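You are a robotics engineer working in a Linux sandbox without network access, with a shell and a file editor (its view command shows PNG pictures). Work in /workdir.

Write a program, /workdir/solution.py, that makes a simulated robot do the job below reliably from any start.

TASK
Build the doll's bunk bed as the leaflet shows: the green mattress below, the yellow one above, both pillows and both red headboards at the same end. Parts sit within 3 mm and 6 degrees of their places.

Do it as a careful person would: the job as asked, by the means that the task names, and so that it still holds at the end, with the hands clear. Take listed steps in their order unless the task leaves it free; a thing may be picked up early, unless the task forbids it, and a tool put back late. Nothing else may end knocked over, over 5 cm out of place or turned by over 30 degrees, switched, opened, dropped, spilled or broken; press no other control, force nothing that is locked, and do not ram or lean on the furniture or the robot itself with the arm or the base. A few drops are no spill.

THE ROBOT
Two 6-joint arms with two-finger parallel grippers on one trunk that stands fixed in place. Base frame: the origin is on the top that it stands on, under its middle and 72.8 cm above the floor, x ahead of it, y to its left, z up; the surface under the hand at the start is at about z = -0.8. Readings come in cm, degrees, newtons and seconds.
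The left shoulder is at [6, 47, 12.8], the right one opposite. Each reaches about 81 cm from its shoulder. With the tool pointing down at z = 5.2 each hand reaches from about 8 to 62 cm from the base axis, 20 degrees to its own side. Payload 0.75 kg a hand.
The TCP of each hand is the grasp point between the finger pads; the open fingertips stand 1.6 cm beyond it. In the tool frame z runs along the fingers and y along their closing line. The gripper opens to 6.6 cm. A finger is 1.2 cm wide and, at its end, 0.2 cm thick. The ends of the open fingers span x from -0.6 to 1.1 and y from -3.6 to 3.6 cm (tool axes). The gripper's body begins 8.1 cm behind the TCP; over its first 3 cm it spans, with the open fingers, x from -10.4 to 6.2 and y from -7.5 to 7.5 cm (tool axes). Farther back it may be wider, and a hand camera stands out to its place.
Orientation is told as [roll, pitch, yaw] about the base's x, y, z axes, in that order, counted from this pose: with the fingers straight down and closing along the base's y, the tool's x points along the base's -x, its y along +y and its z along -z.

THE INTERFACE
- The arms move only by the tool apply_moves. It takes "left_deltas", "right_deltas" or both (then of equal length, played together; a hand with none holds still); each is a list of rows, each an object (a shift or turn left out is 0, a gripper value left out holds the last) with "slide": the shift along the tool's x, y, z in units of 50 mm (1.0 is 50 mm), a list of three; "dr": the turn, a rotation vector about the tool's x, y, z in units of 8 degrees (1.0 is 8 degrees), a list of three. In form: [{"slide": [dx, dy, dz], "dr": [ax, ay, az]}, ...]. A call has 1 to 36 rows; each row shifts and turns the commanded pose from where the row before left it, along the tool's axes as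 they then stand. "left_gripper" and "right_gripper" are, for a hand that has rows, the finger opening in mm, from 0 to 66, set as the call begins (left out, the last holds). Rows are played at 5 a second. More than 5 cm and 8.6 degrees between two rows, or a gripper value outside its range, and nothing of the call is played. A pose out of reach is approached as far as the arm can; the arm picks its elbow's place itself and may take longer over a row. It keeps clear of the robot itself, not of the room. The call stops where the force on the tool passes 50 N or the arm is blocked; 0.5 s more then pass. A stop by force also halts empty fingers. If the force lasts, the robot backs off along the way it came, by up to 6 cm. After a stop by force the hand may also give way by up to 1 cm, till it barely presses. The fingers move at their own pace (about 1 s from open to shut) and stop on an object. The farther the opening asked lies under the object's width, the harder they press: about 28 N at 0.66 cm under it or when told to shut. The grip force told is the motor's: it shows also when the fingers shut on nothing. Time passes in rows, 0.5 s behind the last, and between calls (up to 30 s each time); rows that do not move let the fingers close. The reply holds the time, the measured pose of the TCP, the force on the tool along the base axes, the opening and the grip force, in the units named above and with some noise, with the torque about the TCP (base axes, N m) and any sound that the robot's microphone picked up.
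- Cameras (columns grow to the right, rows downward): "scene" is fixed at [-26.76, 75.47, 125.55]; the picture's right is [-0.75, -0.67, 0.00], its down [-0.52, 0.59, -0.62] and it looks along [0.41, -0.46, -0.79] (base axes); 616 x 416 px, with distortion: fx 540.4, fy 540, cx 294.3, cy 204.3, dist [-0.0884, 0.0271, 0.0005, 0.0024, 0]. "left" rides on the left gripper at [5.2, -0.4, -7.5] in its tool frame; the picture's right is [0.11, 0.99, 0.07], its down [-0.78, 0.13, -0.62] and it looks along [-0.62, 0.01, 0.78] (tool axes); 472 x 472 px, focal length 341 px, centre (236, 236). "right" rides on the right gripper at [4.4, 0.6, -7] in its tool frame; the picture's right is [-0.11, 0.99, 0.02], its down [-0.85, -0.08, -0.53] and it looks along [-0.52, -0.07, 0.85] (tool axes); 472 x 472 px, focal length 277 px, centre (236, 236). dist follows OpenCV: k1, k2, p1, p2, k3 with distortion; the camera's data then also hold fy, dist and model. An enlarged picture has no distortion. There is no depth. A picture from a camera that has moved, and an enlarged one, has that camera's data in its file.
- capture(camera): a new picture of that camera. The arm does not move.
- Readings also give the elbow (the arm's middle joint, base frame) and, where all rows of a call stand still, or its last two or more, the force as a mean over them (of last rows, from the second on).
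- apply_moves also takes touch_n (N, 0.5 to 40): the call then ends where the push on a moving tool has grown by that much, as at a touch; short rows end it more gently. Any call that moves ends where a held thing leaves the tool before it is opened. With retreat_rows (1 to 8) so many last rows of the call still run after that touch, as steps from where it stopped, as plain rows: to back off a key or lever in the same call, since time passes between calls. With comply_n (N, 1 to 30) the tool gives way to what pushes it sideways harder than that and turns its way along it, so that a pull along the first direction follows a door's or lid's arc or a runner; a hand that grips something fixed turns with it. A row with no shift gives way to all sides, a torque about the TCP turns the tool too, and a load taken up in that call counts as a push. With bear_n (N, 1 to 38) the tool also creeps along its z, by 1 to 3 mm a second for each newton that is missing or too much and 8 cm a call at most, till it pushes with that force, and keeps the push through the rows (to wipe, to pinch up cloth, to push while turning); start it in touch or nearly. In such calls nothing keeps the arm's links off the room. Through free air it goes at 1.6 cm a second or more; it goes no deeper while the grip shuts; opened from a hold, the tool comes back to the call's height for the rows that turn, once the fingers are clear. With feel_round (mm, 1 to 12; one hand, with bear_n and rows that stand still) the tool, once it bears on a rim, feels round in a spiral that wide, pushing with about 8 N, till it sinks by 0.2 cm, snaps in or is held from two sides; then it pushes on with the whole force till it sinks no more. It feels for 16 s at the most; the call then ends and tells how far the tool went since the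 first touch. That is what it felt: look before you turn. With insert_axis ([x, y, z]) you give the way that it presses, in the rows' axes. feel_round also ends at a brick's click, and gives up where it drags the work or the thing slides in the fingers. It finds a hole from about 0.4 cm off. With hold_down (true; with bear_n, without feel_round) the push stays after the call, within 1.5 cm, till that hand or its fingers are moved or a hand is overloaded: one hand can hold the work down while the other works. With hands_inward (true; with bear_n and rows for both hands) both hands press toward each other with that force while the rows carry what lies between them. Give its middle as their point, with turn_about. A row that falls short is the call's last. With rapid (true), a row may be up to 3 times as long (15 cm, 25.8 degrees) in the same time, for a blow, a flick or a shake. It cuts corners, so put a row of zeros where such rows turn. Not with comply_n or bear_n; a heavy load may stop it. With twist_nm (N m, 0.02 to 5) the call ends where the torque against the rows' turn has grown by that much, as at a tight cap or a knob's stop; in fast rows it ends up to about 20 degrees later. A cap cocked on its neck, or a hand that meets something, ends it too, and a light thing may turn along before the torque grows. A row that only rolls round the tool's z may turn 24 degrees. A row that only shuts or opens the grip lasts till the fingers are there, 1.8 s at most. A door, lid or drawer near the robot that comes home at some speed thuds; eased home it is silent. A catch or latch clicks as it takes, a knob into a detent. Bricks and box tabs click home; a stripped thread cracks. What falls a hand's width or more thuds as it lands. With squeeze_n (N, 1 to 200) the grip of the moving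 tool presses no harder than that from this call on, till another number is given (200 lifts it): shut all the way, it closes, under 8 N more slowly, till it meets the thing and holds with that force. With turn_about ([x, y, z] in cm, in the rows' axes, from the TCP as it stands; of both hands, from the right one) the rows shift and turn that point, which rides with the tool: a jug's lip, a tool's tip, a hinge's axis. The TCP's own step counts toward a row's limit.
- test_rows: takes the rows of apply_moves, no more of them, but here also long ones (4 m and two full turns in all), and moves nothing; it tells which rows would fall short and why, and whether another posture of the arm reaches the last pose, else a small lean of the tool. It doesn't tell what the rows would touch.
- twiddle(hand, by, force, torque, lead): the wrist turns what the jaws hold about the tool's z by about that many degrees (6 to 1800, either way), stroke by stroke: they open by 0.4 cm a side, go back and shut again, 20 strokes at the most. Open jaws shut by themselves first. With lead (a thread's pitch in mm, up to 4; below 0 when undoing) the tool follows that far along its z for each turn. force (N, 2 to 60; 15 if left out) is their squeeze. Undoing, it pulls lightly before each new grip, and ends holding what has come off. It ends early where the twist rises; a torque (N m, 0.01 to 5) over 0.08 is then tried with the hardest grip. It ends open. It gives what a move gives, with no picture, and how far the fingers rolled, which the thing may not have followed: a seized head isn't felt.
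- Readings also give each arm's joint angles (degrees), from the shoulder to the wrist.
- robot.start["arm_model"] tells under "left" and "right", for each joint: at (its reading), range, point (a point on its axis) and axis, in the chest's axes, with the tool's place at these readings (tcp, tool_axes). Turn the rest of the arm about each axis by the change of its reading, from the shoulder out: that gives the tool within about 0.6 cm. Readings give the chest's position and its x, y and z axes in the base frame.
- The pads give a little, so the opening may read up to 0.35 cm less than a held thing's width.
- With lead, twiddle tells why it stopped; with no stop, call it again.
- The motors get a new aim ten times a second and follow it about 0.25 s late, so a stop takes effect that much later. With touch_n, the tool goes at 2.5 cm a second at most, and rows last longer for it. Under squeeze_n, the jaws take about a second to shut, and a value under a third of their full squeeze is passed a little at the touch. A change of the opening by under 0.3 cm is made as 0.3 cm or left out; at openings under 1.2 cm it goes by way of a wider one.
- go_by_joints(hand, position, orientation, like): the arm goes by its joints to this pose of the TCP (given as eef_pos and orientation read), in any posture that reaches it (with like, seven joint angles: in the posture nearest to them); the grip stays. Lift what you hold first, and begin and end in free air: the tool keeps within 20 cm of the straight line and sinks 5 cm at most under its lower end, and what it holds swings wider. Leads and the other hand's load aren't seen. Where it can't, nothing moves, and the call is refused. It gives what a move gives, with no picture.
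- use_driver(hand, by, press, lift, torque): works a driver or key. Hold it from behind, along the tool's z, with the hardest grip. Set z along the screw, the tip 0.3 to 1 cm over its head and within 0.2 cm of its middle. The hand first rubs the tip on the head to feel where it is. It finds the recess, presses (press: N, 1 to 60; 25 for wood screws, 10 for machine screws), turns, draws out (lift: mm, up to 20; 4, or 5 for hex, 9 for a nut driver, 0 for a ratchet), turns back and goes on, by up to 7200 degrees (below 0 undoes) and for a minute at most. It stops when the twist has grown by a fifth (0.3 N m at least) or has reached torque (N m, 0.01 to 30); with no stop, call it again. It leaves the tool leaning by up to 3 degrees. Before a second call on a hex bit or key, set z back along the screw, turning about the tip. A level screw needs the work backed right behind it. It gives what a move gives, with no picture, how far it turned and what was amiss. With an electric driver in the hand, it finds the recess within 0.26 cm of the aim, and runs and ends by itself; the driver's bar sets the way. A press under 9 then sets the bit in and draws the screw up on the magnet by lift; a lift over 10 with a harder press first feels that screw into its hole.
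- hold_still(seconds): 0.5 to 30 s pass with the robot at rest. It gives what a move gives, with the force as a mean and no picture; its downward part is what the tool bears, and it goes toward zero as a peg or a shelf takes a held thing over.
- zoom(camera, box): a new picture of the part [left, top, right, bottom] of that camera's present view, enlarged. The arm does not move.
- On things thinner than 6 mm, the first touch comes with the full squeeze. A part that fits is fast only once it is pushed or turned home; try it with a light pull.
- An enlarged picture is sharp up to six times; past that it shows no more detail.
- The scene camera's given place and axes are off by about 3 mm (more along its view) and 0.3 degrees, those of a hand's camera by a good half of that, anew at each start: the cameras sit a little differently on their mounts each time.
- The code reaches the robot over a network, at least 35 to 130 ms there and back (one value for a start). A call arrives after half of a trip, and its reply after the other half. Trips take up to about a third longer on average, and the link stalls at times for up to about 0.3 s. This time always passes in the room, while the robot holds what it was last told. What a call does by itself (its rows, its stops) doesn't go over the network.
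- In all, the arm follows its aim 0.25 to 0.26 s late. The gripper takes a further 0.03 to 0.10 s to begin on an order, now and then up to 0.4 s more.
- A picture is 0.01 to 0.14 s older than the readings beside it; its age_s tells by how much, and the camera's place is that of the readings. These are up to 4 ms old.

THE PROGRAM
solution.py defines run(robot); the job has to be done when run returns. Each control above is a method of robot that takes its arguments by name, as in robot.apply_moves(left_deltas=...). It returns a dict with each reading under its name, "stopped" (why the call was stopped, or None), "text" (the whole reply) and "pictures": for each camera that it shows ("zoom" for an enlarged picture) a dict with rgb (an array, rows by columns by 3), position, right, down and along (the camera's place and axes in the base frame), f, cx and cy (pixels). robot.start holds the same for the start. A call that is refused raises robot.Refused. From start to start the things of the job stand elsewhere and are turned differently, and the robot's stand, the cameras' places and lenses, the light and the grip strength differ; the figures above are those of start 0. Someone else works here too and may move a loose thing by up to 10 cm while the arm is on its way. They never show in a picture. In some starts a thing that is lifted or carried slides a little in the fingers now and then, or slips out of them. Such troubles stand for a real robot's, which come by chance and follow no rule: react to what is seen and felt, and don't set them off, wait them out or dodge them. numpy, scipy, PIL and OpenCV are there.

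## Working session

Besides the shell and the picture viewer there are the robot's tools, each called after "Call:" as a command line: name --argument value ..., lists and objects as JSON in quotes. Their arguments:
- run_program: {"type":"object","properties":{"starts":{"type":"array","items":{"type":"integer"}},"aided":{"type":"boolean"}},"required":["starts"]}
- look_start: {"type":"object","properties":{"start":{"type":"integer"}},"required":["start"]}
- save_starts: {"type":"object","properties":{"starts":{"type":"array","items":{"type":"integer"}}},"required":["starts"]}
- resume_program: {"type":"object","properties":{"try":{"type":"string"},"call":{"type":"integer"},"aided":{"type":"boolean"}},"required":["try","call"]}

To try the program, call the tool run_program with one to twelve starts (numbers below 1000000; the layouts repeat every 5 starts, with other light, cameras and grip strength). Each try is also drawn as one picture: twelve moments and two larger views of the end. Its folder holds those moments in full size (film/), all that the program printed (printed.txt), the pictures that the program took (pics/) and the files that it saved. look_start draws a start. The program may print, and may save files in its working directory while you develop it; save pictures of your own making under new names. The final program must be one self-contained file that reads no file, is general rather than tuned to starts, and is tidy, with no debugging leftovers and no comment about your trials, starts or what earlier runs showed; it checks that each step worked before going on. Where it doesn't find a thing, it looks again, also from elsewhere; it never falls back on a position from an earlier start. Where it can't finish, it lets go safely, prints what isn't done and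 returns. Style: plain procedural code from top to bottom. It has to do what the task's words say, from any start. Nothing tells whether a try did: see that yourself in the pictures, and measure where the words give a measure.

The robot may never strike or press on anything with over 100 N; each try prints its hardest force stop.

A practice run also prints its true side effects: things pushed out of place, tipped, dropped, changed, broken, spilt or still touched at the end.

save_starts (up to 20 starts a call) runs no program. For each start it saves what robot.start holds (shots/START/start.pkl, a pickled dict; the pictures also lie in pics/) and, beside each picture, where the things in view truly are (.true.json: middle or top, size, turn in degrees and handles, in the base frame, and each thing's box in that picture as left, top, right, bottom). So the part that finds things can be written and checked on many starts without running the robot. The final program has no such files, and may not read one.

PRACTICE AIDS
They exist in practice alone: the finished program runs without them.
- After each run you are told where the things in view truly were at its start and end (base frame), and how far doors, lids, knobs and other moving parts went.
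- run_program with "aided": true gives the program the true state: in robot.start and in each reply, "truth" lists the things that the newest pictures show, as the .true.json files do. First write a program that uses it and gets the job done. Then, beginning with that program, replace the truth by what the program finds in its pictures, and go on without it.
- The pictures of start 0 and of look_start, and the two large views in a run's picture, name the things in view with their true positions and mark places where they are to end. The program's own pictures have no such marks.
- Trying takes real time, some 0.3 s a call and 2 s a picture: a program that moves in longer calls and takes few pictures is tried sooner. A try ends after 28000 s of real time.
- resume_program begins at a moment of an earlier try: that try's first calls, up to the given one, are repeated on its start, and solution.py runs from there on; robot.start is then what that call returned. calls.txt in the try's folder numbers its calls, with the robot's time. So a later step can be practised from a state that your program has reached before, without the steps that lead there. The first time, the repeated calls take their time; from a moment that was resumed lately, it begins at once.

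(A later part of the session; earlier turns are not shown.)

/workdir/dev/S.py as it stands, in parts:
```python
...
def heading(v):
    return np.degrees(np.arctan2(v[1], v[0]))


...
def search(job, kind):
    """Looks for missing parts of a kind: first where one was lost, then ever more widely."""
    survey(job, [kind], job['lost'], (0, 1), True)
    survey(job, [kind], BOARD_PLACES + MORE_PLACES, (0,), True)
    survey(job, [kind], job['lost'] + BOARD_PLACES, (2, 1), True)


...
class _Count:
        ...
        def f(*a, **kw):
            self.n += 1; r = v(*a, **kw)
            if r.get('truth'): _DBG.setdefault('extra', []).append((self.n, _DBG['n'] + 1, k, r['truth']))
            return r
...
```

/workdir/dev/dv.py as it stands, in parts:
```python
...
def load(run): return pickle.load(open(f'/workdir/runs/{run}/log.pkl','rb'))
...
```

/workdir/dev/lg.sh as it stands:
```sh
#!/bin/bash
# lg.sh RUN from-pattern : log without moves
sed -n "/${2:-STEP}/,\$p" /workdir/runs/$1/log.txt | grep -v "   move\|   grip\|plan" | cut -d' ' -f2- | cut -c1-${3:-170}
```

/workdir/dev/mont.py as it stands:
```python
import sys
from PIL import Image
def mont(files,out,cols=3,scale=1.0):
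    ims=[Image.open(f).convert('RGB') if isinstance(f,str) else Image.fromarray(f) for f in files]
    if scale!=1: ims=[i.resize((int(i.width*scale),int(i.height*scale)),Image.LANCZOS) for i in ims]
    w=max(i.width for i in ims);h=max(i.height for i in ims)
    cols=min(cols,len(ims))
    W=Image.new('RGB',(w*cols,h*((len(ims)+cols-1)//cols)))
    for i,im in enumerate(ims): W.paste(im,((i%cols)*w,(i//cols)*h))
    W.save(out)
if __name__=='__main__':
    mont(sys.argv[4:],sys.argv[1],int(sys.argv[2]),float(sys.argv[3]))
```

View /workdir/runs/025_start6/film.png

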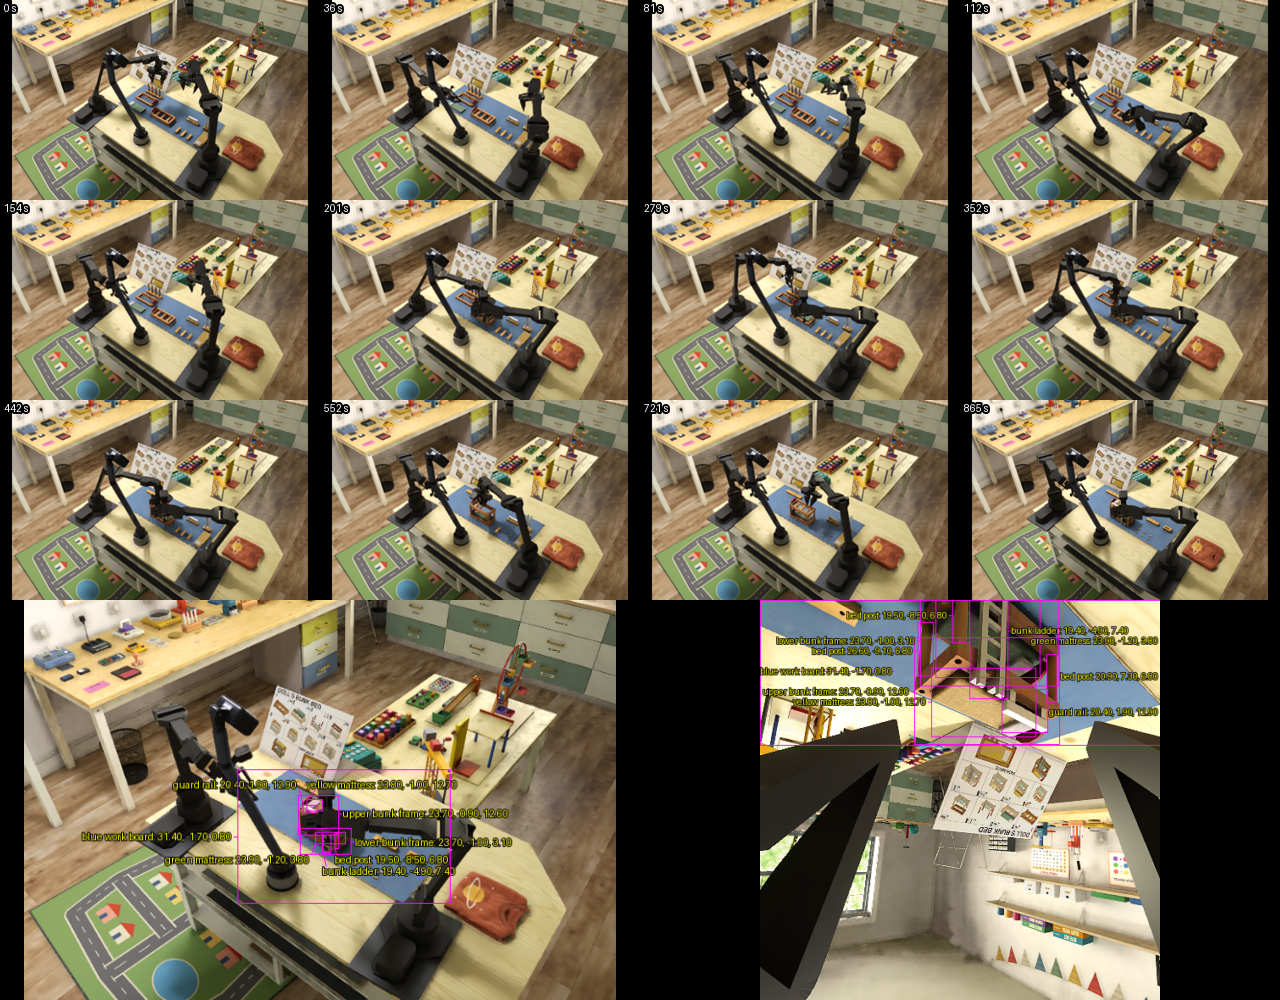

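```bash
cd /workdir && for s in 3 6 7 10; do echo == $s; grep "SEAT" runs/025_start$s/log.txt | cut -d' ' -f3- | sed 's/#[0-9]*:[0-9.,]*,//' ; done; grep -B30 -A3 CALFAIL runs/025_start7/log.txt | grep -v move | cut -c1-170
```

```text
== 3
green mattress True 0.97 [-0.15 -0.09 -0.08 -0.13 0 0.32]
post True 0.93 [-0.04 -0.04 0.05 0.01 0 -0.1]
post True 0.88 [0.11 0.04 -0.01 -0.1 0.25 0.04]
post True 0.87 [-0.04 -0.03 0.07 -0.17 -0.19 0]
post True 0.89 [0.03 -0.01 0.04 -0.16 0.1 0.52]
upper frame True 0.85 [-0.01 0 0.04 0.2 0.07 -0.17]
slat True 0.93 [-0.03 0.03 -0.01 -0.41 -0.2 0.17]
slat True 0.89 [-0.03 -0.01 0 -0.68 -0.71 0.14]
slat True 0.87 [0.04 -0.04 -0.02 -0.37 -0.04 0.1]
yellow mattress True 0.94 [-0.16 -0.13 -0.1 -0.3 -0.11 -0.01]
guard rail True 0.80 [-0.02 -0.05 -0.06 -1.83 0.02 -0.27]
ladder True 0.83 [-0.04 -0.02 0 0.02 -0.2 0.24]
== 6
green mattress True 0.94 [-0.22 -0.07 -0.02 -0.56 -0.97 0.55]
post True 0.92 [-0.04 0.01 0.04 -0.16 0.19 0]
post True 0.86 [0.03 -0.04 0.02 0.08 0.18 0]
post True 0.86 [0 0.01 0.07 -0.03 -0.19 0]
post True 0.91 [-0.03 -0.02 0.07 -0.26 0.1 0]
upper frame True 0.71 [0 -0.07 0.01 0.08 0.16 0.03]
slat True 0.92 [-0.08 -0.02 -0.02 -0.18 0.27 -0.12]
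slat True 0.81 [0.03 0.03 0 -0.16 0.17 -0.56]
slat True 0.86 [0.03 -0.04 -0.01 0.04 0.03 0.2]
yellow mattress True 0.92 [-0.01 -0.06 -0.02 1.03 0.58 0.1]
guard rail True 0.66 [-0.12 -0.14 -0.12 -1.2 0.21 0.02]
ladder True 0.82 [-0.04 -0.02 0 -0.04 -0.37 0.25]
== 7
green mattress True 0.95 [-0.09 -0.09 -0.09 0.09 0.13 -0.19]
post True 0.88 [-0.06 0.01 0.03 -0.31 -0.14 -0.03]
post True 0.92 [-0.01 -0.04 0.04 -0.01 0.05 -0.18]
post True 0.92 [-0.03 -0.03 0.06 -0.11 -0.15 -0.05]
post True 0.88 [-0.01 -0.01 0.1 -0.11 0.01 0]
upper frame True 0.85 [-0.02 -0.03 0.06 0.21 -0.03 0.06]
slat True 0.85 [-0.02 -0.09 -0.03 -0.05 0.37 0.28]
slat True 0.84 [0.05 -0.02 -0.02 -0.57 0.25 0.1]
slat True 0.80 [0 0 0.02 0.6 0.85 -0.19]
yellow mattress True 0.87 [0.13 0.11 -0.03 0.19 0.67 -0.54]
guard rail True 0.77 [0.02 -0.01 -0.07 -0.09 -0.07 0.08]
ladder True 0.83 [-0.02 -0.06 -0.04 0.15 -0.07 -0.14]
== 10
green mattress True 0.94 [0.01 -0.07 -0.09 0.37 -0.09 0.07]
post True 0.91 [-0.05 -0.04 0.04 -0.03 0.04 0.41]
post True 0.90 [0.03 -0.07 -0.07 0.42 0.57 -0.17]
post True 0.87 [-0.01 0.03 0.07 -0.17 -0.23 -0.38]
post True 0.86 [-0.02 -0.04 0.01 -0.14 0.27 0]
upper frame True 0.76 [-0.05 -0.02 0.03 -0.02 0.19 0.03]
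slat True 0.88 [-0.06 -0.05 -0.02 -0.26 0.16 0.22]
slat True 0.87 [-0.01 0.01 -0.02 -0.2 -0.65 0.45]
slat True 0.84 [-0.03 0.03 -0.03 -0.3 -0.05 0.28]
yellow mattress True 0.96 [0.14 -0.06 -0.02 -0.23 0.29 0.08]
guard rail True 0.84 [-0.05 -0.07 -0.07 -0.14 0.17 -0.21]
ladder True 0.86 [-0.02 -0.04 -0.02 -0.27 -0.07 0.06]
[11/3] cal [0] 0.9788 [27.04 2.61 3.47 0 0 -93.14]
[20/3] cal [0.4 0.3] 0.9838 [26.75 2.47 3.95 0 0 -89.64]
[23/4] cal [0.6 0.2 0.3] 0.9857 [26.72 1.99 3.68 0 0 -89.52]
[27/4] cal [0.8 0.2 0.4 0.5] 0.9849 [26.61 2.14 3.68 0 0 -89.05]
[35/5] cal [1 0.6 0.3 0.4 0.4] 0.9858 [26.53 2.32 3.6 0 0 -88.41]
[39/5] cal [1 0.6 0.5 0.3 0.4 0.6] 0.9835 [26.52 2.31 3.52 0 0 -88.18]
[44/6] cal [1.2 0.6 0.7 0.4 0.6 0.7 0.9] 0.9811 [26.53 2.33 3.61 0 0 -88.35]
[48/6] cal [1.2 0.6 0.7 0.5 0.6 0.7 0.9 0.2] 0.9814 [26.53 2.33 3.61 0 0 -88.35]
[52/7] cal [1.2 0.5 0.8 0.5 0.6 0.7 1 0.3 1] 0.9812 [26.52 2.35 3.58 0 0 -88.45]
[59/8] cal [1.4 0.7 0.9 0.3 0.8 1.1 0.9 0.6 1.1 0.9] 0.9775 [26.49 2.36 3.6 0 0 -88.64]
[85/16] CALFAIL 1.3 0.0
```

```bash
cd /workdir && dev/lg.sh 025_start3 "call 435" 200 | head -32; dev/lg.sh 025_start10 "call 438" 200 | head -45
```

```text
STEP ('slat', 'upper frame', (-5, 0, -1.2)) call 435
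  look True #215:0.90 [0.44 0.13 0.32 0.14 0.39 0]
PICK slat True 1.58
  meas True 1.58 #217:71/71/31/42/36,0.88 n1:0.85 d [0 0 0 -0.8 -0.1 0.4] off [-0.02 0.04 4.22 0.24 -0.92 0.25] reg [-0.02 -0.04 0.01]
  meas True 1.58 #221:87,0.88 n1:0.79 d [0 0 0 -0.4 0.1 0.2] off [0.14 0.02 2.25 0.04 -0.66 0] reg [-0.03 -0.02 0.02]
  ease False draws 6 [-0.04 -0.04 1.94] [-0.07 0 1.33] [-0.05 0 1.21] [-0.08 0.03 0.67] [-0.15 0.2 0.65]
  bed True #227:0.86 [0 -0.07 0 0 0 0.01]
  meas True 1.58 #225:84,0.86 n29:0.80 d [-0.5 -0.1 0.1 -0.2 16 0.1] off [0.11 0.05 2.37 15.65 -0.45 -0.48] reg [-0.01 0 0.03]
  ease False draws 3 [-0.01 0 1.88] [-0.04 0.01 1.51] [-0.04 0.01 1.51]
  meas False 1.58 #229:93,0.88 n84:0.47 d [0 0 0 0 0 0] off [-0.15 0.07 2.4 -0.06 -0.19 -0.09] reg [0 -0.02 0.02]
PUTBACK slat
STEP ('slat', 'upper frame', (-5, 0, -1.2)) call 486
  look True #233:0.91 [-0.3 -0.18 0.02 -0.32 0.15 0.07]
PICK slat False 5.47
STEP ('slat', 'upper frame', (-5, 0, -1.2)) call 500
  look True #234:0.90 [-0.02 0.04 0 0.14 0.02 -0.01]
PICK slat True 1.58
  meas True 1.58 #236:88/87/43/48/44,0.93 n1:0.85 d [0 -0.2 0 -0.5 -0.1 0.1] off [-0.08 0.13 4.11 0.26 -0.39 0.27] reg [-0.03 -0.02 0.01]
  meas True 1.58 #240:87,0.92 n1:0.77 d [0 0 0 -0.5 0.2 0.2] off [0.08 -0.02 2.13 -0.04 -0.43 0.09] reg [-0.03 -0.02 0.01]
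  ease True draws 5 [0 -0.04 1.86] [-0.03 -0.01 1.05] [0.03 -0.01 0.08]
  bed True #246:0.78 [0.08 -0.09 0 0 0 -0.3]
  meas True 1.58 #244:72,0.78 n1:0.87 d [-0.1 0 0 0.5 0.7 -0.5] off [0.03 0 0.07 0.59 0.3 0.54] reg [0 0.02 0.03]
  bed True #250:0.90 [-0.09 0.05 0 0 0 0.24]
SEAT slat True #248:0.88,0.52,0.49,0.87,0.87 [0.04 -0.04 -0.02 -0.37 -0.04 0.1]
STEP ('yellow mattress', 'upper frame', (0, 0, -0.8)) call 537
  look True #252:0.94 [0.14 0.2 0.17 0.04 -1.48 -0.3]
!! stopped in row 3 (right hand): the held thing left the tool; the commanded pose is now the measured one ['t: 870.0', "right joints allow a turn about the tool's z of: [310.0, -30.0]", 'stopped in r
PICK yellow mattress True 5.02
  meas True 5.02 #254:0/0/0/0/0,0.91 n29:0.79 d [0.2 0 0.4 0.9 -0.7 -0.1] off [-0.16 -0.12 4.04 -0.62 -0.56 0.02] reg [-0.01 0.01 0.01]
  meas True 5.02 #258:52,0.90 n29:0.67 d [0.1 0 0 0 -5.9 -0.5] off [0.11 0.03 2.58 -0.2 -6.35 0.47] reg [0.01 -0.02 0.02]
  ease True draws 2 [0.06 -0.04 1.08] [0.03 -0.02 -0.21]
SEAT yellow mattress True #262:0.82,0.82,0.79,0.36,0.94 [-0.16 -0.13 -0.1 -0.3 -0.11 -0.01]
STEP ('guard rail', 'upper frame', (2.6, 3.7, 0)) call 438
  look True #227:0.94 [-0.1 -0.15 0.07 -2.16 0.6 0.07]
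PICK guard rail True 0.82
  meas True 0.82 #229:81/76/87/72/91,0.91 n1:0.70 d [0.1 0 0.1 1.4 -0.8 -0.4] off [0 0 3.48 -1.36 -1.07 0.21] reg [0.42 -0.03 -0.01]
  meas True 0.82 #233:72,0.91 n1:0.70 d [0 0 0 1.8 -0.1 -0.3] off [0.07 -0.12 1.97 -2.01 -0.11 0.07] reg [0.42 -0.04 -0.03]
  ease False draws 6 [-0.05 0 1.41] [-0.06 -0.01 1.03] [-0.06 -0.01 1.03]
  meas True 0.82 #237:71,0.90 n1:0.74 d [0.1 0 0 0.1 0.2 0.4] off [-0.04 -0.17 1.78 -0.15 0.26 -0.46] reg [0.39 -0.01 0]
  ease False draws 2 [-0.02 0.02 1.35] [-0.06 0.03 1.01] [-0.05 0.03 1.01]
  meas True 0.82 #241:77,0.90 n1:0.77 d [0 0 0 0.1 -0.4 -0.2] off [0.05 0 1.82 -0.32 -0.3 0.15] reg [0.39 -0.03 -0.01]
  ease False draws 2 [0.04 -0.02 1.37] [0.06 -0.02 1.02] [0.06 -0.02 1.02]
  meas True 0.82 #245:76,0.90 n1:0.74 d [0 0 0 0 -0.2 -0.1] off [0.03 -0.05 1.82 0.02 -0.28 0] reg [0.36 -0.03 -0.02]
  ease False draws 2 [0.02 0.03 1.44] [0.02 0.01 1.01] [0.02 0.01 1.01]
  meas True 0.82 #249:71,0.89 n1:0.74 d [0 0 0 0 -0.3 0] off [-0.04 0.08 1.84 0.07 -0.72 -0.06] reg [0.36 -0.05 -0.02]
  ease False draws 1 [0.01 -0.02 1.41] [0.05 -0.01 1] [0.04 0 1]
  meas True 0.82 #253:73,0.88 n1:0.74 d [0 0 0 -0.1 -0.1 -0.1] off [-0.01 -0.07 1.78 0.01 -0.06 0.04] reg [0.36 -0.03 -0.02]
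  ease False draws 3 [-0.02 0.04 1.35] [-0.01 0.05 1.05] [-0.01 0.05 1.05]
  meas True 0.82 #257:69/76/76/77/73,0.89 n1:0.71 d [0 0 0 0 -0.2 0] off [0.03 -0.06 3.66 -0.2 -0.43 0.22] reg [0.32 -0.03 0]
  meas True 0.82 #261:79,0.88 n1:0.76 d [0 0 0 -0.1 0.1 0] off [0.04 0.03 1.89 0.15 0.14 0.04] reg [0.3 -0.01 -0.02]
  ease False draws 3 [-0.04 -0.01 1.3] [-0.01 -0.06 1.03] [-0.01 -0.06 1.03]
  meas True 0.82 #265:80,0.89 n1:0.76 d [0 0 0.1 0 -0.2 0] off [0.01 -0.08 1.75 -0.23 -0.24 -0.33] reg [0.3 -0.02 0.02]
  ease False draws 1 [0.02 0.02 1.34] [0.07 -0.01 0.96] [0.14 -0.06 0.97]
  meas True 0.82 #269:80,0.88 n1:0.75 d [0 0 0 0 -0.5 0] off [0.12 0.04 1.91 -0.14 -0.81 0.23] reg [0.31 -0.02 -0.01]
  ease False draws 1 [-0.01 -0.01 1.44] [0.01 -0.04 1.03] [0.02 -0.03 1.02]
  meas True 0.82 #273:77,0.87 n1:0.74 d [0 0 0 0 0 0] off [0.05 0.04 1.84 -0.02 -0.26 0.05] reg [0.31 -0.02 0]
  ease False draws 5 [0 0.01 1.4] [0 0.02 1.01] [0 0.02 1.01]
  meas True 0.82 #277:74,0.87 n1:0.75 d [0 0 0 0 -0.1 0] off [0.03 0.03 1.82 0.03 0.04 -0.09] reg [0.31 -0.04 -0.01]
  ease False draws 5 [0.04 -0.05 1.37] [0.08 -0.07 1.02] [0.08 -0.07 1.02]
  meas True 0.82 #281:73,0.87 n1:0.74 d [0 0 0 0 -0.2 0] off [0.07 -0.07 1.83 -0.13 -0.25 0.12] reg [0.31 -0.04 -0.01]
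  ease False draws 1 [0.02 0.01 1.42] [0.07 0.01 1.01] [0.07 0.01 1.01]
  meas True 0.82 #285:72/74/77/72/73,0.87 n1:0.71 d [0 0 0 0 -0.2 0] off [0.07 0.09 3.6 0.01 -0.59 -0.06] reg [0.27 -0.03 0]
  meas True 0.82 #289:71,0.85 n1:0.76 d [0 0 0 0.1 -0.1 0] off [0.08 -0.09 1.77 -0.23 -0.11 -0.07] reg [0.27 -0.04 -0.02]
  ease False draws 1 [-0.02 0.03 1.45] [0.02 -0.02 1.04] [0.05 -0.03 1.03]
  meas True 0.82 #293:70,0.87 n1:0.75 d [0 0 0 -0.2 -0.1 -0.1] off [0.05 -0.11 1.96 0.07 -0.11 0.17] reg [0.27 -0.03 -0.03]
  ease False draws 1 [0.04 -0.02 1.36] [0.02 -0.03 1.01] [0.02 -0.03 1.01]
  meas True 0.82 #297:80,0.85 n1:0.75 d [0 0 0 0.2 -0.3 0.1] off [0.05 0 1.76 0.05 -0.23 0.08] reg [0.27 -0.03 -0.02]
  ease False draws 4 [0.03 -0.02 1.39] [0 -0.03 1.01] [0 -0.03 1.01]
  meas True 0.82 #301:79,0.86 n1:0.76 d [0 0 0 -0.1 -0.3 0] off [-0.01 0.02 1.79 0.18 -0.35 -0.01] reg [0.27 -0.04 -0.01]
  ease True draws 2 [0 0.02 1.42] [-0.01 -0.03 0.62]
  meas True 0.82 #305:80,0.85 n1:0.68 d [0 0 0 0.1 -0.1 0] off [-0.03 -0.16 -0.04 -0.2 -0.03 -0.03] reg [0.27 -0.04 -0.03]
SEAT guard rail True #309:0.57,0.55,0.49,0.83,0.84 [-0.05 -0.07 -0.07 -0.14 0.17 -0.21]
STEP ('ladder', 'upper frame', (-4.5, 4.78, 0)) call 638
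  look True #313:0.94 [-0.06 0 -0.06 0.09 0.04 -0.25]
PICK ladder True 3.37
  meas True 3.37 #315:88/87/65/51/66,0.87 n1:0.87 d [0 0.1 0 -0.1 0 -0.3] off [0.01 2.42 3.65 1.99 -0.16 0] reg [-0.05 0.09 0.02]
  meas True 3.37 #319:82,0.88 n1:0.84 d [0 0 0 0 0 0] off [0.02 -0.13 1.93 1.77 -0.19 0.12] reg [-0.03 0.05 0.01]
```

```bash
cd /workdir && python3 dev/dv.py 025_start7 3 1 1 2 3 4 5 6; cd dev; cat > a.py <<'E'
from dv import *
L=load('025_start7')
for i in range(1,22):
    print(i,[(round(f['score'],2),round(heading(f['T'][:,0]))) for f in L['pics'][i-1]['fits']])
E
python3 a.py; cd ..; for s in 3 6 7 10; do echo == $s; awk '/STEP/{k=$3$4} /meas True/{n=split($0,a,"reg "); if(k!=last){printf "%s %s; ", substr(k,3,4), a[2]}; last=k}' runs/025_start$s/log.txt; echo; done
```

```text
1 [(np.float64(0.41), 176), (np.float64(0.79), 85), (np.float64(0.81), -95), (np.float64(0.33), -4), (np.float64(0.49), 176), (np.float64(0.29), 176), (np.float64(0.82), -95)]
2 [(np.float64(0.69), -93), (np.float64(0.44), -93), (np.float64(0.69), -93)]
3 [(np.float64(0.84), -90), (np.float64(0.37), -90), (np.float64(0.84), -90)]
4 [(np.float64(0.83), -89), (np.float64(0.35), -88), (np.float64(0.34), -89), (np.float64(0.83), -89)]
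5 [(np.float64(0.86), -89), (np.float64(0.31), -89), (np.float64(0.86), -89)]
6 [(np.float64(0.83), -88), (np.float64(0.29), -89), (np.float64(0.33), -89), (np.float64(0.83), -88)]
7 [(np.float64(0.9), -88), (np.float64(0.35), -87), (np.float64(0.3), -88), (np.float64(0.9), -88)]
8 [(np.float64(0.85), -88), (np.float64(0.38), -88), (np.float64(0.38), -88), (np.float64(0.85), -88)]
9 [(np.float64(0.74), -88), (np.float64(0.3), -88), (np.float64(0.74), -88)]
10 [(np.float64(0.83), -89), (np.float64(0.27), -88), (np.float64(0.83), -89)]
11 [(np.float64(0.76), 91), (np.float64(0.74), -89), (np.float64(0.31), 90), (np.float64(0.36), -90), (np.float64(0.33), -89), (np.float64(0.31), 91), (np.float64(0.76), 91)]
12 [(np.float64(0.74), 91), (np.float64(0.68), -89), (np.float64(0.44), 91), (np.float64(0.34), -89), (np.float64(0.28), -89), (np.float64(0.35), 91), (np.float64(0.76), 91)]
13 [(np.float64(0.85), 91), (np.float64(0.7), -89), (np.float64(0.47), 91), (np.float64(0.32), 91), (np.float64(0.39), -89), (np.float64(0.29), -89), (np.float64(0.85), 91)]
14 [(np.float64(0.27), -89), (np.float64(0.28), -89), (np.float64(0.26), 91)]
15 [(np.float64(0.27), -89), (np.float64(0.25), 91)]
16 [(np.float64(0.27), -89), (np.float64(0.3), -90), (np.float64(0.34), 91), (np.float64(0.28), 90)]
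17 [(np.float64(0.74), 91), (np.float64(0.67), -89), (np.float64(0.4), 91), (np.float64(0.32), -89), (np.float64(0.37), -89), (np.float64(0.31), 91), (np.float64(0.74), 91)]
18 [(np.float64(0.85), 92), (np.float64(0.42), 92), (np.float64(0.85), 92)]
19 [(np.float64(0.89), 90), (np.float64(0.33), 90), (np.float64(0.89), 90)]
20 [(np.float64(0.89), 90), (np.float64(0.3), 89), (np.float64(0.41), 90), (np.float64(0.27), 87), (np.float64(0.89), 90)]
21 [(np.float64(0.88), 90), (np.float64(0.35), 90), (np.float64(0.88), 90)]
== 3
gree [0 0 0]; post [-0.03 0.06 -0.03]; uppe [0.04 0.06 -0.02]; slat [0.02 -0.04 0.06]; yell [-0.01 0.01 0.01]; guar [0.01 -0.02 0.02]; ladd [-0.01 0.07 0.04]; 
== 6
gree [0 0 0]; post [-0.02 -0.06 0.02]; uppe [0.06 -0.02 -0.08]; slat [0.08 -0.04 0]; yell [-0.04 0.03 -0.02]; guar [0.11 0.09 -0.04]; ladd [0.13 0.2 -0.07]; 
== 7
gree [0 0 0]; post [0.03 -0.03 -0.09]; uppe [0.1 0.09 -0.04]; slat [0.09 0.01 -0.03]; yell [0.09 -0.02 0]; guar [0.6 -0.02 -0.06]; ladd [0.03 0 0.04]; 
== 10
gree [0 0 0]; post [-0.01 -0.04 -0.12]; uppe [-0.09 0.01 -0.01]; slat [-0.09 -0.04 0.01]; yell [-0.06 0.05 0.01]; guar [0.42 -0.03 -0.01]; ladd [-0.05 0.09 0.02]; 
```

View /workdir/pics/m.png

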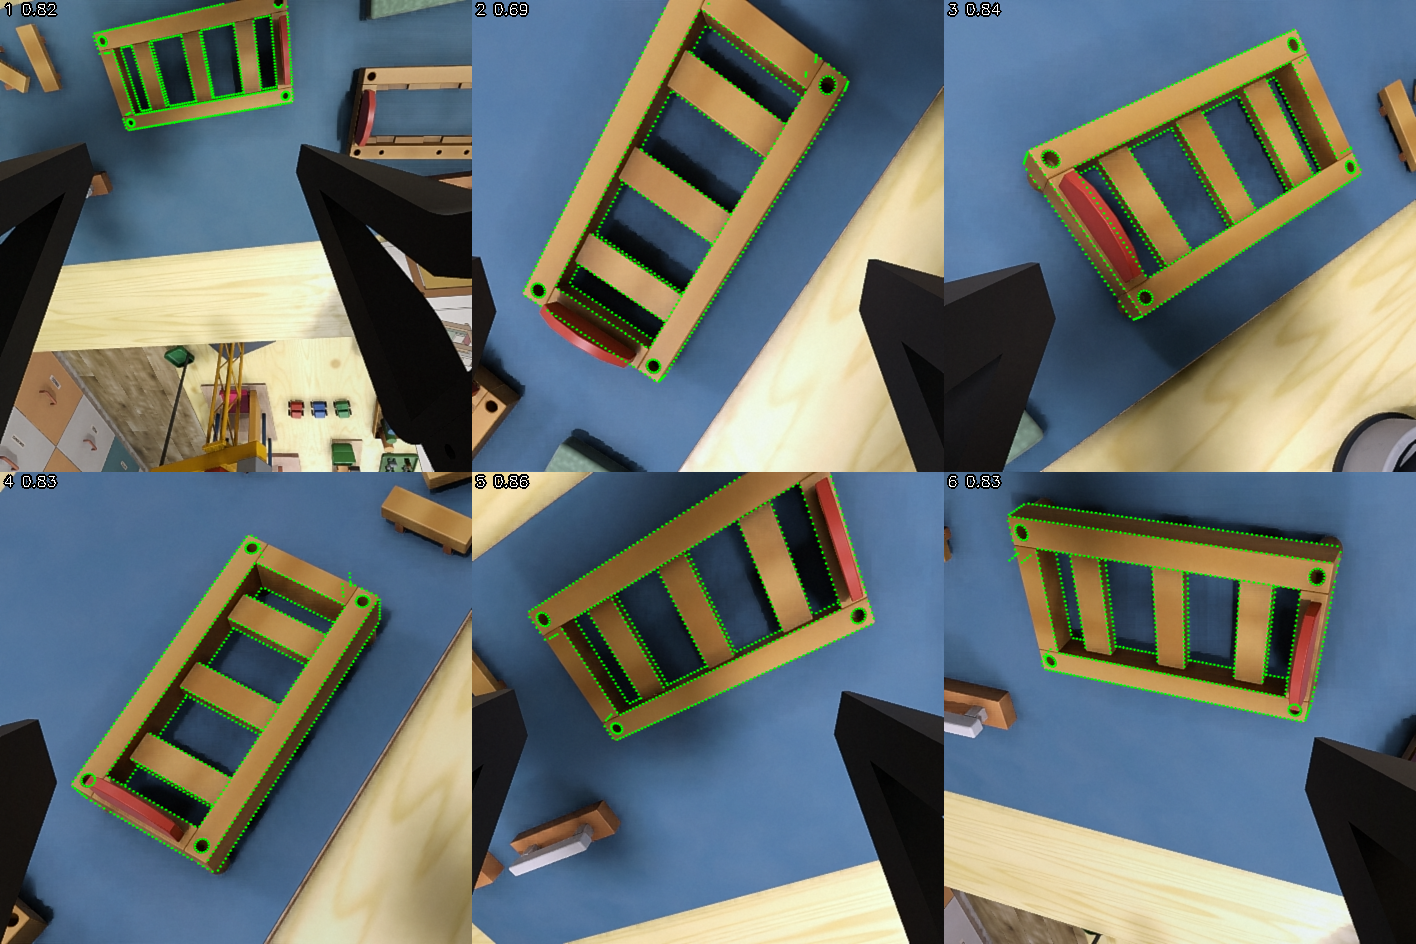

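```bash
cd /workdir/dev; cat > a.py <<'E'
from dv import *
import re
for run in ('025_start3','025_start6','025_start7','025_start10'):
  L=load(run);out=[]
  for l in open(f'/workdir/runs/{run}/log.txt'):
    if 'STEP' in l: kind=l.split("'")[1][:4];out.append(kind);first=True
    m=re.search(r'meas \w+ [\d.]+ #(\d+):\d+/',l)
    if m and first and kind not in('gree',):
        first=False
        e=L['pics'][int(m[1])-1];f=e['fits'][0];seat=f['about']
        d=(f['T']@inv(f['guess'])@seat-seat)[:3,3]@seat[:3,:3]
        out.append('%s %.2f'%(d.round(2),f['score']))
  print(run,*out)
E
python3 a.py; python3 dv.py 025_start10 3 1 229 230 231 232 301 302
```

```text
025_start3 gree post [-0.04 -0.04  0.01] 0.88 post [0.04 0.01 0.02] 0.87 post [ 0.05  0.03 -0.03] 0.82 post [-0.01  0.02 -0.01] 0.84 uppe [ 0.   -0.05  0.01] 0.73 slat [ 0.02 -0.04  0.06] 0.75 slat [-0.02  0.04  0.02] 0.77 slat [-0.03  0.01  0.01] 0.71 slat slat [-0.03  0.   -0.  ] 0.88 yell [ 0.   -0.03  0.03] 0.00 guar [0.02 0.01 0.  ] 0.62 ladd [-0.03  0.12  0.04] 0.88
025_start6 gree post [-0.11 -0.03  0.03] 0.90 post [-0.04  0.05 -0.11] 0.89 post [ 0.16 -0.01  0.05] 0.85 post [-0.02  0.04  0.02] 0.87 uppe [-0.    0.05 -0.01] 0.38 slat [ 0.08 -0.04 -0.  ] 0.76 slat [-0.14  0.13  0.07] 0.55 slat [-0.01  0.06  0.01] 0.69 yell [-0.   -0.04  0.01] 0.00 guar [0.03 0.02 0.02] 0.76 ladd [ 0.   -0.02 -0.  ] 0.00
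025_start7 gree post [-0.03 -0.09 -0.02] 0.83 post [ 0.   -0.   -0.01] 0.74 post [0.07 0.07 0.06] 0.86 post [-0.05  0.05 -0.01] 0.86 uppe [-0.   -0.02  0.  ] 0.71 slat [ 0.09  0.01 -0.03] 0.73 slat [-0.01 -0.04  0.06] 0.68 slat [-0.02 -0.04  0.01] 0.65 yell [ 0.   -0.02 -0.  ] 0.00 guar [-0.04 -0.01 -0.04] 0.82 ladd [0.05 0.   0.02] 0.31
025_start10 gree post [ 0.04 -0.01 -0.07] 0.87 post [-0.01 -0.   -0.02] 0.75 post [-0.01  0.    0.14] 0.81 post [-0.06  0.02 -0.  ] 0.85 uppe [ 0.    0.02 -0.  ] 0.72 slat [-0.09 -0.04  0.01] 0.69 slat [-0.02  0.01  0.02] 0.77 slat [-0.01  0.04 -0.02] 0.79 yell [-0.   -0.06  0.01] 0.00 guar [ 0.   -0.   -0.01] 0.82 ladd [-0.02  0.07 -0.01] 0.89
```

View /workdir/pics/m.png

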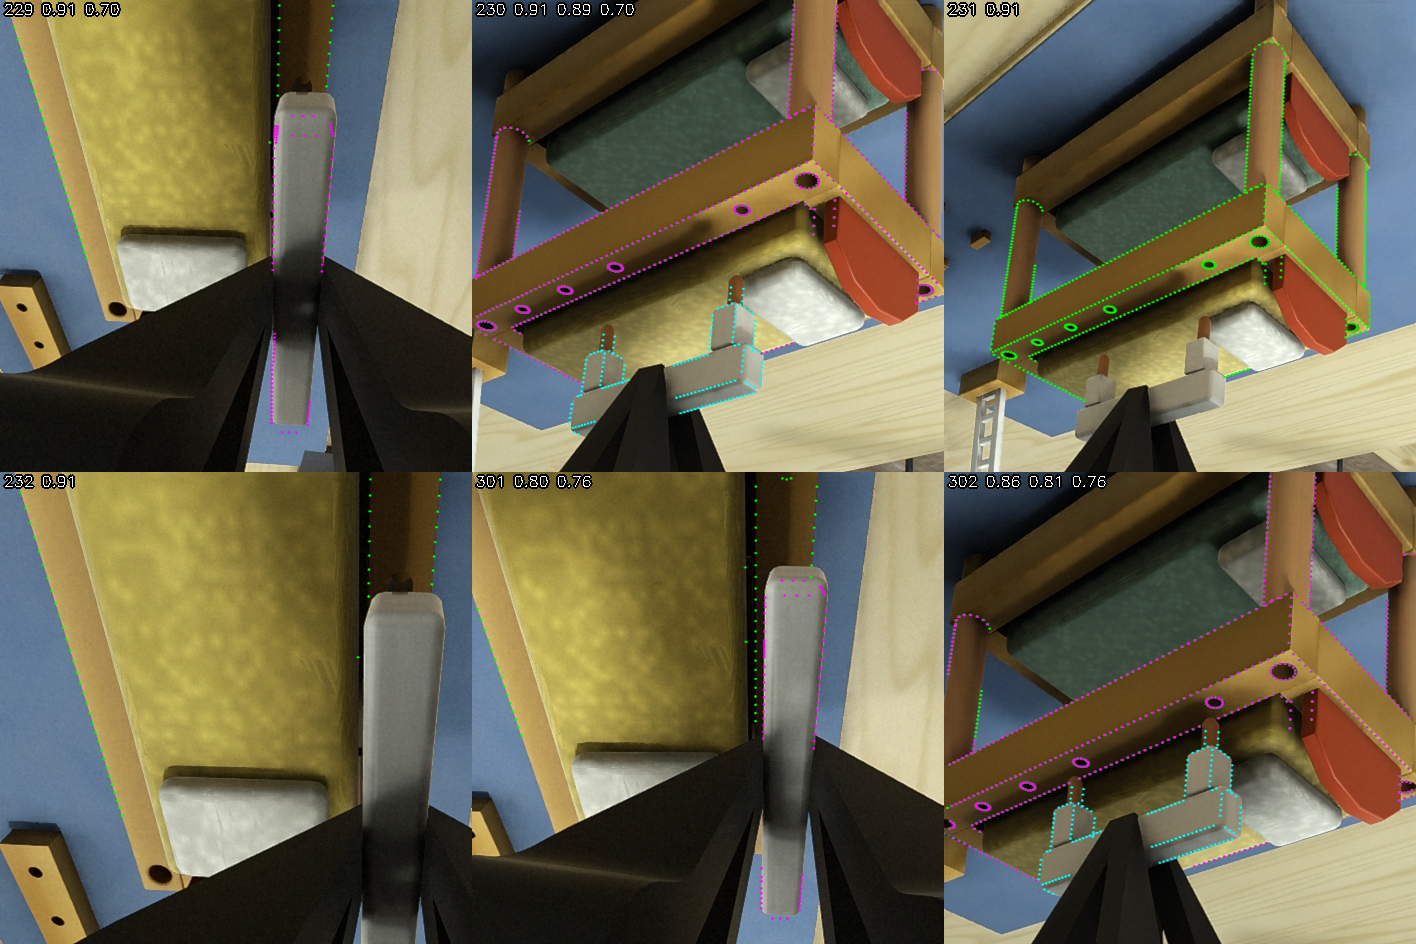

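```bash
cd /workdir; sed -n '/call 486/,/call 500/p' runs/025_start3/log.txt | cut -d' ' -f2- | cut -c1-190; sed -n '/#229/,/call 486/p' runs/025_start3/log.txt | cut -d' ' -f2- | cut -c1-190;  python3 dev/dv.py 025_start3 3 1 225 226 229 230 233 234
```

```text
STEP ('slat', 'upper frame', (-5, 0, -1.2)) call 486
plan slat (2.03, 'right', 'lean', -5) [72 -70 107 -9 51 74]
    move r [15.5 -14.1 13.5] [15.5 -14.6 13.5] [18.5 -14.6 13.5] [18.5 -14.6 6.5] miss [-0.05 -0.05 0.17] [0 0.1 -0.2] F [0.5, 1.1, 3.6] t 783.5
  look True #233:0.91 [-0.3 -0.18 0.02 -0.32 0.15 0.07]
    move r [18.4 -14.3 5.5] miss [-0.02 -0.01 0.08] [0.2 0 0.1] F [-0.1, 1.3, 3.8] t 785.0
    move r [18.6 -14.4 3] miss [0.24 0.99 1.59] [3.1 -1 0] F [-0.9, 1.0, 20.6] t 787.2
    move r [18.4 -14.3 5.5] miss [0.01 0.28 -0.18] [0.2 0 -0.1] F [1.5, 0.0, -4.7] t 788.8
    move r [18.6 -14.4 3] miss [0.27 1.11 1.58] [3.2 -0.9 0] F [-0.4, 3.3, 22.9] t 791.0
    move r [18.4 -14.3 5.5] miss [-0.17 -0.12 0.24] [0 0.1 0.3] F [0.5, 0.4, -3.6] t 792.5
    move r [18.6 -14.4 3] miss [0.34 0.89 1.59] [3 -1 0] F [-1.0, -0.2, 19.8] t 794.9
    move r [18.4 -14.3 5.5] miss [0.02 0.05 -0.19] [-0.2 -0.1 -0.1] F [0.0, -0.7, -4.8] t 796.5
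    move r [18.6 -14.4 3] miss [0.34 1.03 1.59] [3.2 -1.1 -0.2] F [-1.3, 1.0, 22.0] t 798.7
    grip 5.09 5.09 0.1
    move r [18.6 -13.5 8.1] miss [0.04 0.1 0.02] [-0.1 0.1 0.1] F [0.9, 0.0, -4.4] t 803.6
    grip 5.5 5.47 0.0
PICK slat False 5.47
STEP ('slat', 'upper frame', (-5, 0, -1.2)) call 500
  meas False 1.58 #229:93,0.88 n84:0.47 d [0 0 0 0 0 0] off [-0.15 0.07 2.4 -0.06 -0.19 -0.09] reg [0 -0.02 0.02]
PUTBACK slat
    move r [21.7 -3.9 27.9] [21.7 -14.6 27.9] [17.9 -14.6 27.9] [17.9 -14.6 6.5] miss [0.13 0.01 -0.11] [-0.4 -0.1 0] F [-0.8, 0.1, 3.0] t 768.4
    move r [17.9 -14.6 3] miss [-0.09 0.28 0.2] [0 -0.1 -0.1] F [-0.6, 1.4, 6.9] t 771.4
    grip 4.09 4.08 0.1
    move r [15.5 -14.1 5.8] miss [-0.05 0.03 0.01] [-0.2 0.3 -0.1] F [-0.1, -0.3, -4.6] t 776.5
    grip 6.6 6.58 0.1
STEP ('slat', 'upper frame', (-5, 0, -1.2)) call 486
```

View /workdir/pics/m.png

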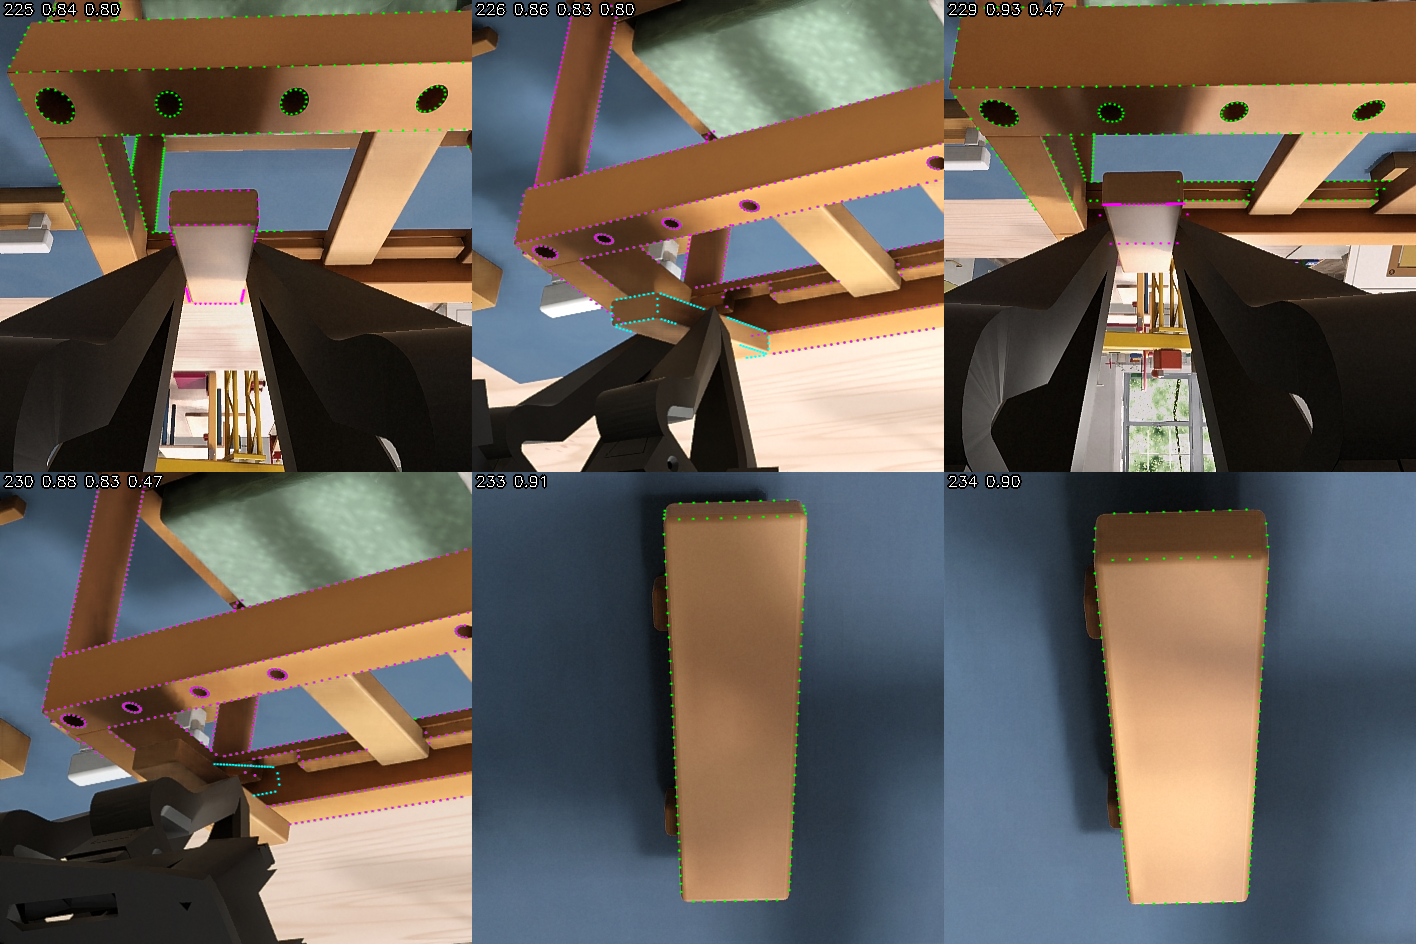

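```bash
cd /workdir; for s in 3 6 7 10; do awk '/STEP/{p=($0~/mattress/)} p' runs/025_start$s/log.txt | grep -v "plan\|!!\|STEP\|look\|PICK" | cut -d' ' -f2- | awk '/meas|ease|SEAT/{if(/ease/)print prev; print} {prev=$0}' | sed 's/reg.*//; s/#[0-9]*:[0-9/,.]*//' | cut -c1-150; done
```

```text
  meas True 4.97  n29:0.64 d [0.2 0 0.4 0.5 -0.1 -0.3] off [0.1 -0.09 4.03 0.5 0.16 -0.08] 
  meas True 4.97  n29:0.61 d [0 0 0 1.6 -2.7 -1.2] off [-0.06 0.11 2.36 1.51 2.9 1.07] 
    move l [22.7 0.9 5.6] miss [-0.09 -0.13 0.02] [0 0.1 -0.1] F [3.2, -11.1, -0.8] t 243.0
  ease True draws 2 [-0.06 -0.03 1.1] [0.12 0.07 0.08]
SEAT green mattress True  [-0.15 -0.09 -0.08 -0.13 0 0.32]
  meas True 5.02  n29:0.79 d [0.2 0 0.4 0.9 -0.7 -0.1] off [-0.16 -0.12 4.04 -0.62 -0.56 0.02] 
  meas True 5.02  n29:0.67 d [0.1 0 0 0 -5.9 -0.5] off [0.11 0.03 2.58 -0.2 -6.35 0.47] 
    move r [22.8 1.5 14.2] miss [0.05 0.03 -0.38] [-0.7 0.3 0.1] F [4.0, 14.1, 2.1] t 893.3
  ease True draws 2 [0.06 -0.04 1.08] [0.03 -0.02 -0.21]
SEAT yellow mattress True  [-0.16 -0.13 -0.1 -0.3 -0.11 -0.01]
  meas True 5.24  n29:0.74 d [0.1 0 0.3 3.2 0 -0.5] off [0.03 0.33 3.95 3.36 0.09 -0.09] 
  meas True 5.24  n29:0.71 d [0.1 0 0 0.6 -0.2 -0.1] off [-0.04 -0.02 2.33 0.61 0.27 0.26] 
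    move l [24.3 -1.1 5.1] miss [-0.04 -0.07 -0.07] [-0.1 0.1 0.1] F [0.9, -4.1, -3.0] t 213.8
  ease True draws 3 [-0.15 -0.01 1.09] [-0.03 0.06 0.25]
SEAT green mattress True  [-0.22 -0.07 -0.02 -0.56 -0.97 0.55]
  meas True 5.32  n29:0.79 d [0.2 -0.1 0.3 -1.8 -0.7 -0.5] off [-0.05 -0.06 3.9 1.71 -0.66 0.88] 
  meas True 5.32  n29:0.91 d [0 -0.1 0 0.5 -0.2 -0.5] off [-0.02 -0.17 2.51 -0.39 -0.58 0.37] 
    move r [24 -0.2 13.9] miss [0.17 -0.04 -0.2] [-0.3 0.2 0.3] F [3.8, 12.9, 1.7] t 757.1
  ease True draws 2 [0.05 0.02 1.25] [0.05 0.06 0.23]
SEAT yellow mattress True  [-0.01 -0.06 -0.02 1.03 0.58 0.1]
  meas True 5.27  n29:0.64 d [0.1 -0.1 0.3 -0.5 1.7 0.5] off [-0.01 0 4.07 -0.76 -1.43 -0.5] 
  meas True 5.27  n29:0.71 d [0 0 0 1.4 -1.2 -0.7] off [0.03 0.13 2.4 1.43 1.27 0.48] 
    move l [25 1.3 5.4] miss [0.04 0.06 -0.11] [0.3 0 0] F [4.8, -8.9, -0.8] t 307.6
  ease True draws 4 [-0.1 -0.05 1.16] [0.03 -0.01 0.14]
SEAT green mattress True  [-0.09 -0.09 -0.09 0.09 0.13 -0.19]
  meas True 5.33  n29:0.80 d [0.3 -0.1 0.2 -0.3 -0.1 0] off [-0.34 -0.09 3.92 0.54 -0.16 0] 
  meas True 5.33  n29:0.87 d [0 0 0 -1.2 -0.6 -0.5] off [0.07 0.13 2.41 1.3 -0.87 0.83] 
    move r [24.9 2.2 14.4] miss [-0.01 0.04 -0.03] [-0.3 0.2 0.1] F [4.0, 11.9, 2.0] t 773.9
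  ease True draws 3 [0.07 -0.04 1.22] [0.09 -0.04 0.24]
SEAT yellow mattress True  [0.13 0.11 -0.03 0.19 0.67 -0.54]
  meas True 5.07  n29:0.79 d [0.2 0 0.5 0.5 -0.1 -0.2] off [0.25 0.03 3.83 0.75 -0.01 -0.1] 
  meas True 5.07  n29:0.75 d [0 0 0 -0.7 0 0.4] off [-0.14 0.14 2.5 -0.51 0.32 -0.52] 
    move l [25.4 2.4 4.9] miss [0.04 0.06 -0.14] [0.2 -0.1 -0.2] F [4.5, -8.6, -1.8] t 218.1
  ease True draws 2 [0.01 0 1.06] [0.14 0.01 0.18]
SEAT green mattress True  [0.01 -0.07 -0.09 0.37 -0.09 0.07]
  meas True 5.13  n29:0.85 d [0.2 -0.1 0.4 -0.8 -0.3 0] off [-0.17 0.11 3.79 0.95 -0.32 0.39] 
  meas True 5.13  n29:0.82 d [0 0 0 -0.9 0.5 -0.1] off [-0.03 -0.02 2.54 0.85 0.29 0] 
    move r [25.3 2.9 13.5] miss [-0.05 0.01 -0.05] [0 0 0.2] F [4.6, 13.0, 3.0] t 657.5
  ease True draws 2 [-0.01 0.06 1.12] [-0.07 0.05 0.3]
SEAT yellow mattress True  [0.14 -0.06 -0.02 -0.23 0.29 0.08]
```

```bash
cd /workdir; ls shots | tr '\n' ' '; ls shots/12 shots/12/pics; python3 -c "
import json
for t in json.load(open('shots/12/pics/000_scene.true.json'))[:40] if isinstance(json.load(open('shots/12/pics/000_scene.true.json')),list) else json.load(open('shots/12/pics/000_scene.true.json')).items(): print(str(t)[:200])
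" | head -20
```

```text
0 1 10 11 12 13 14 15 16 17 18 19 2 20 21 22 23 24 25 26 27 28 29 3 30 31 32 33 34 35 36 37 38 39 4 5 6 7 8 9 shots/12:
pics
start.pkl

shots/12/pics:
000_left.json
000_left.png
000_left.true.json
000_right.json
000_right.png
000_right.true.json
000_scene.json
000_scene.png
000_scene.true.json
('time_s', 0.0)
('things', [{'name': 'bed post', 'centre': [41.7, 30.2, 5.5], 'size': [1.4, 1.3, 9.4], 'yaw': -162.0, 'tilt': 0, 'foot_top_z': [0.8, 10.2], 'box': [228, 260, 239, 286]}, {'name': 'bed post', 'centre':
```

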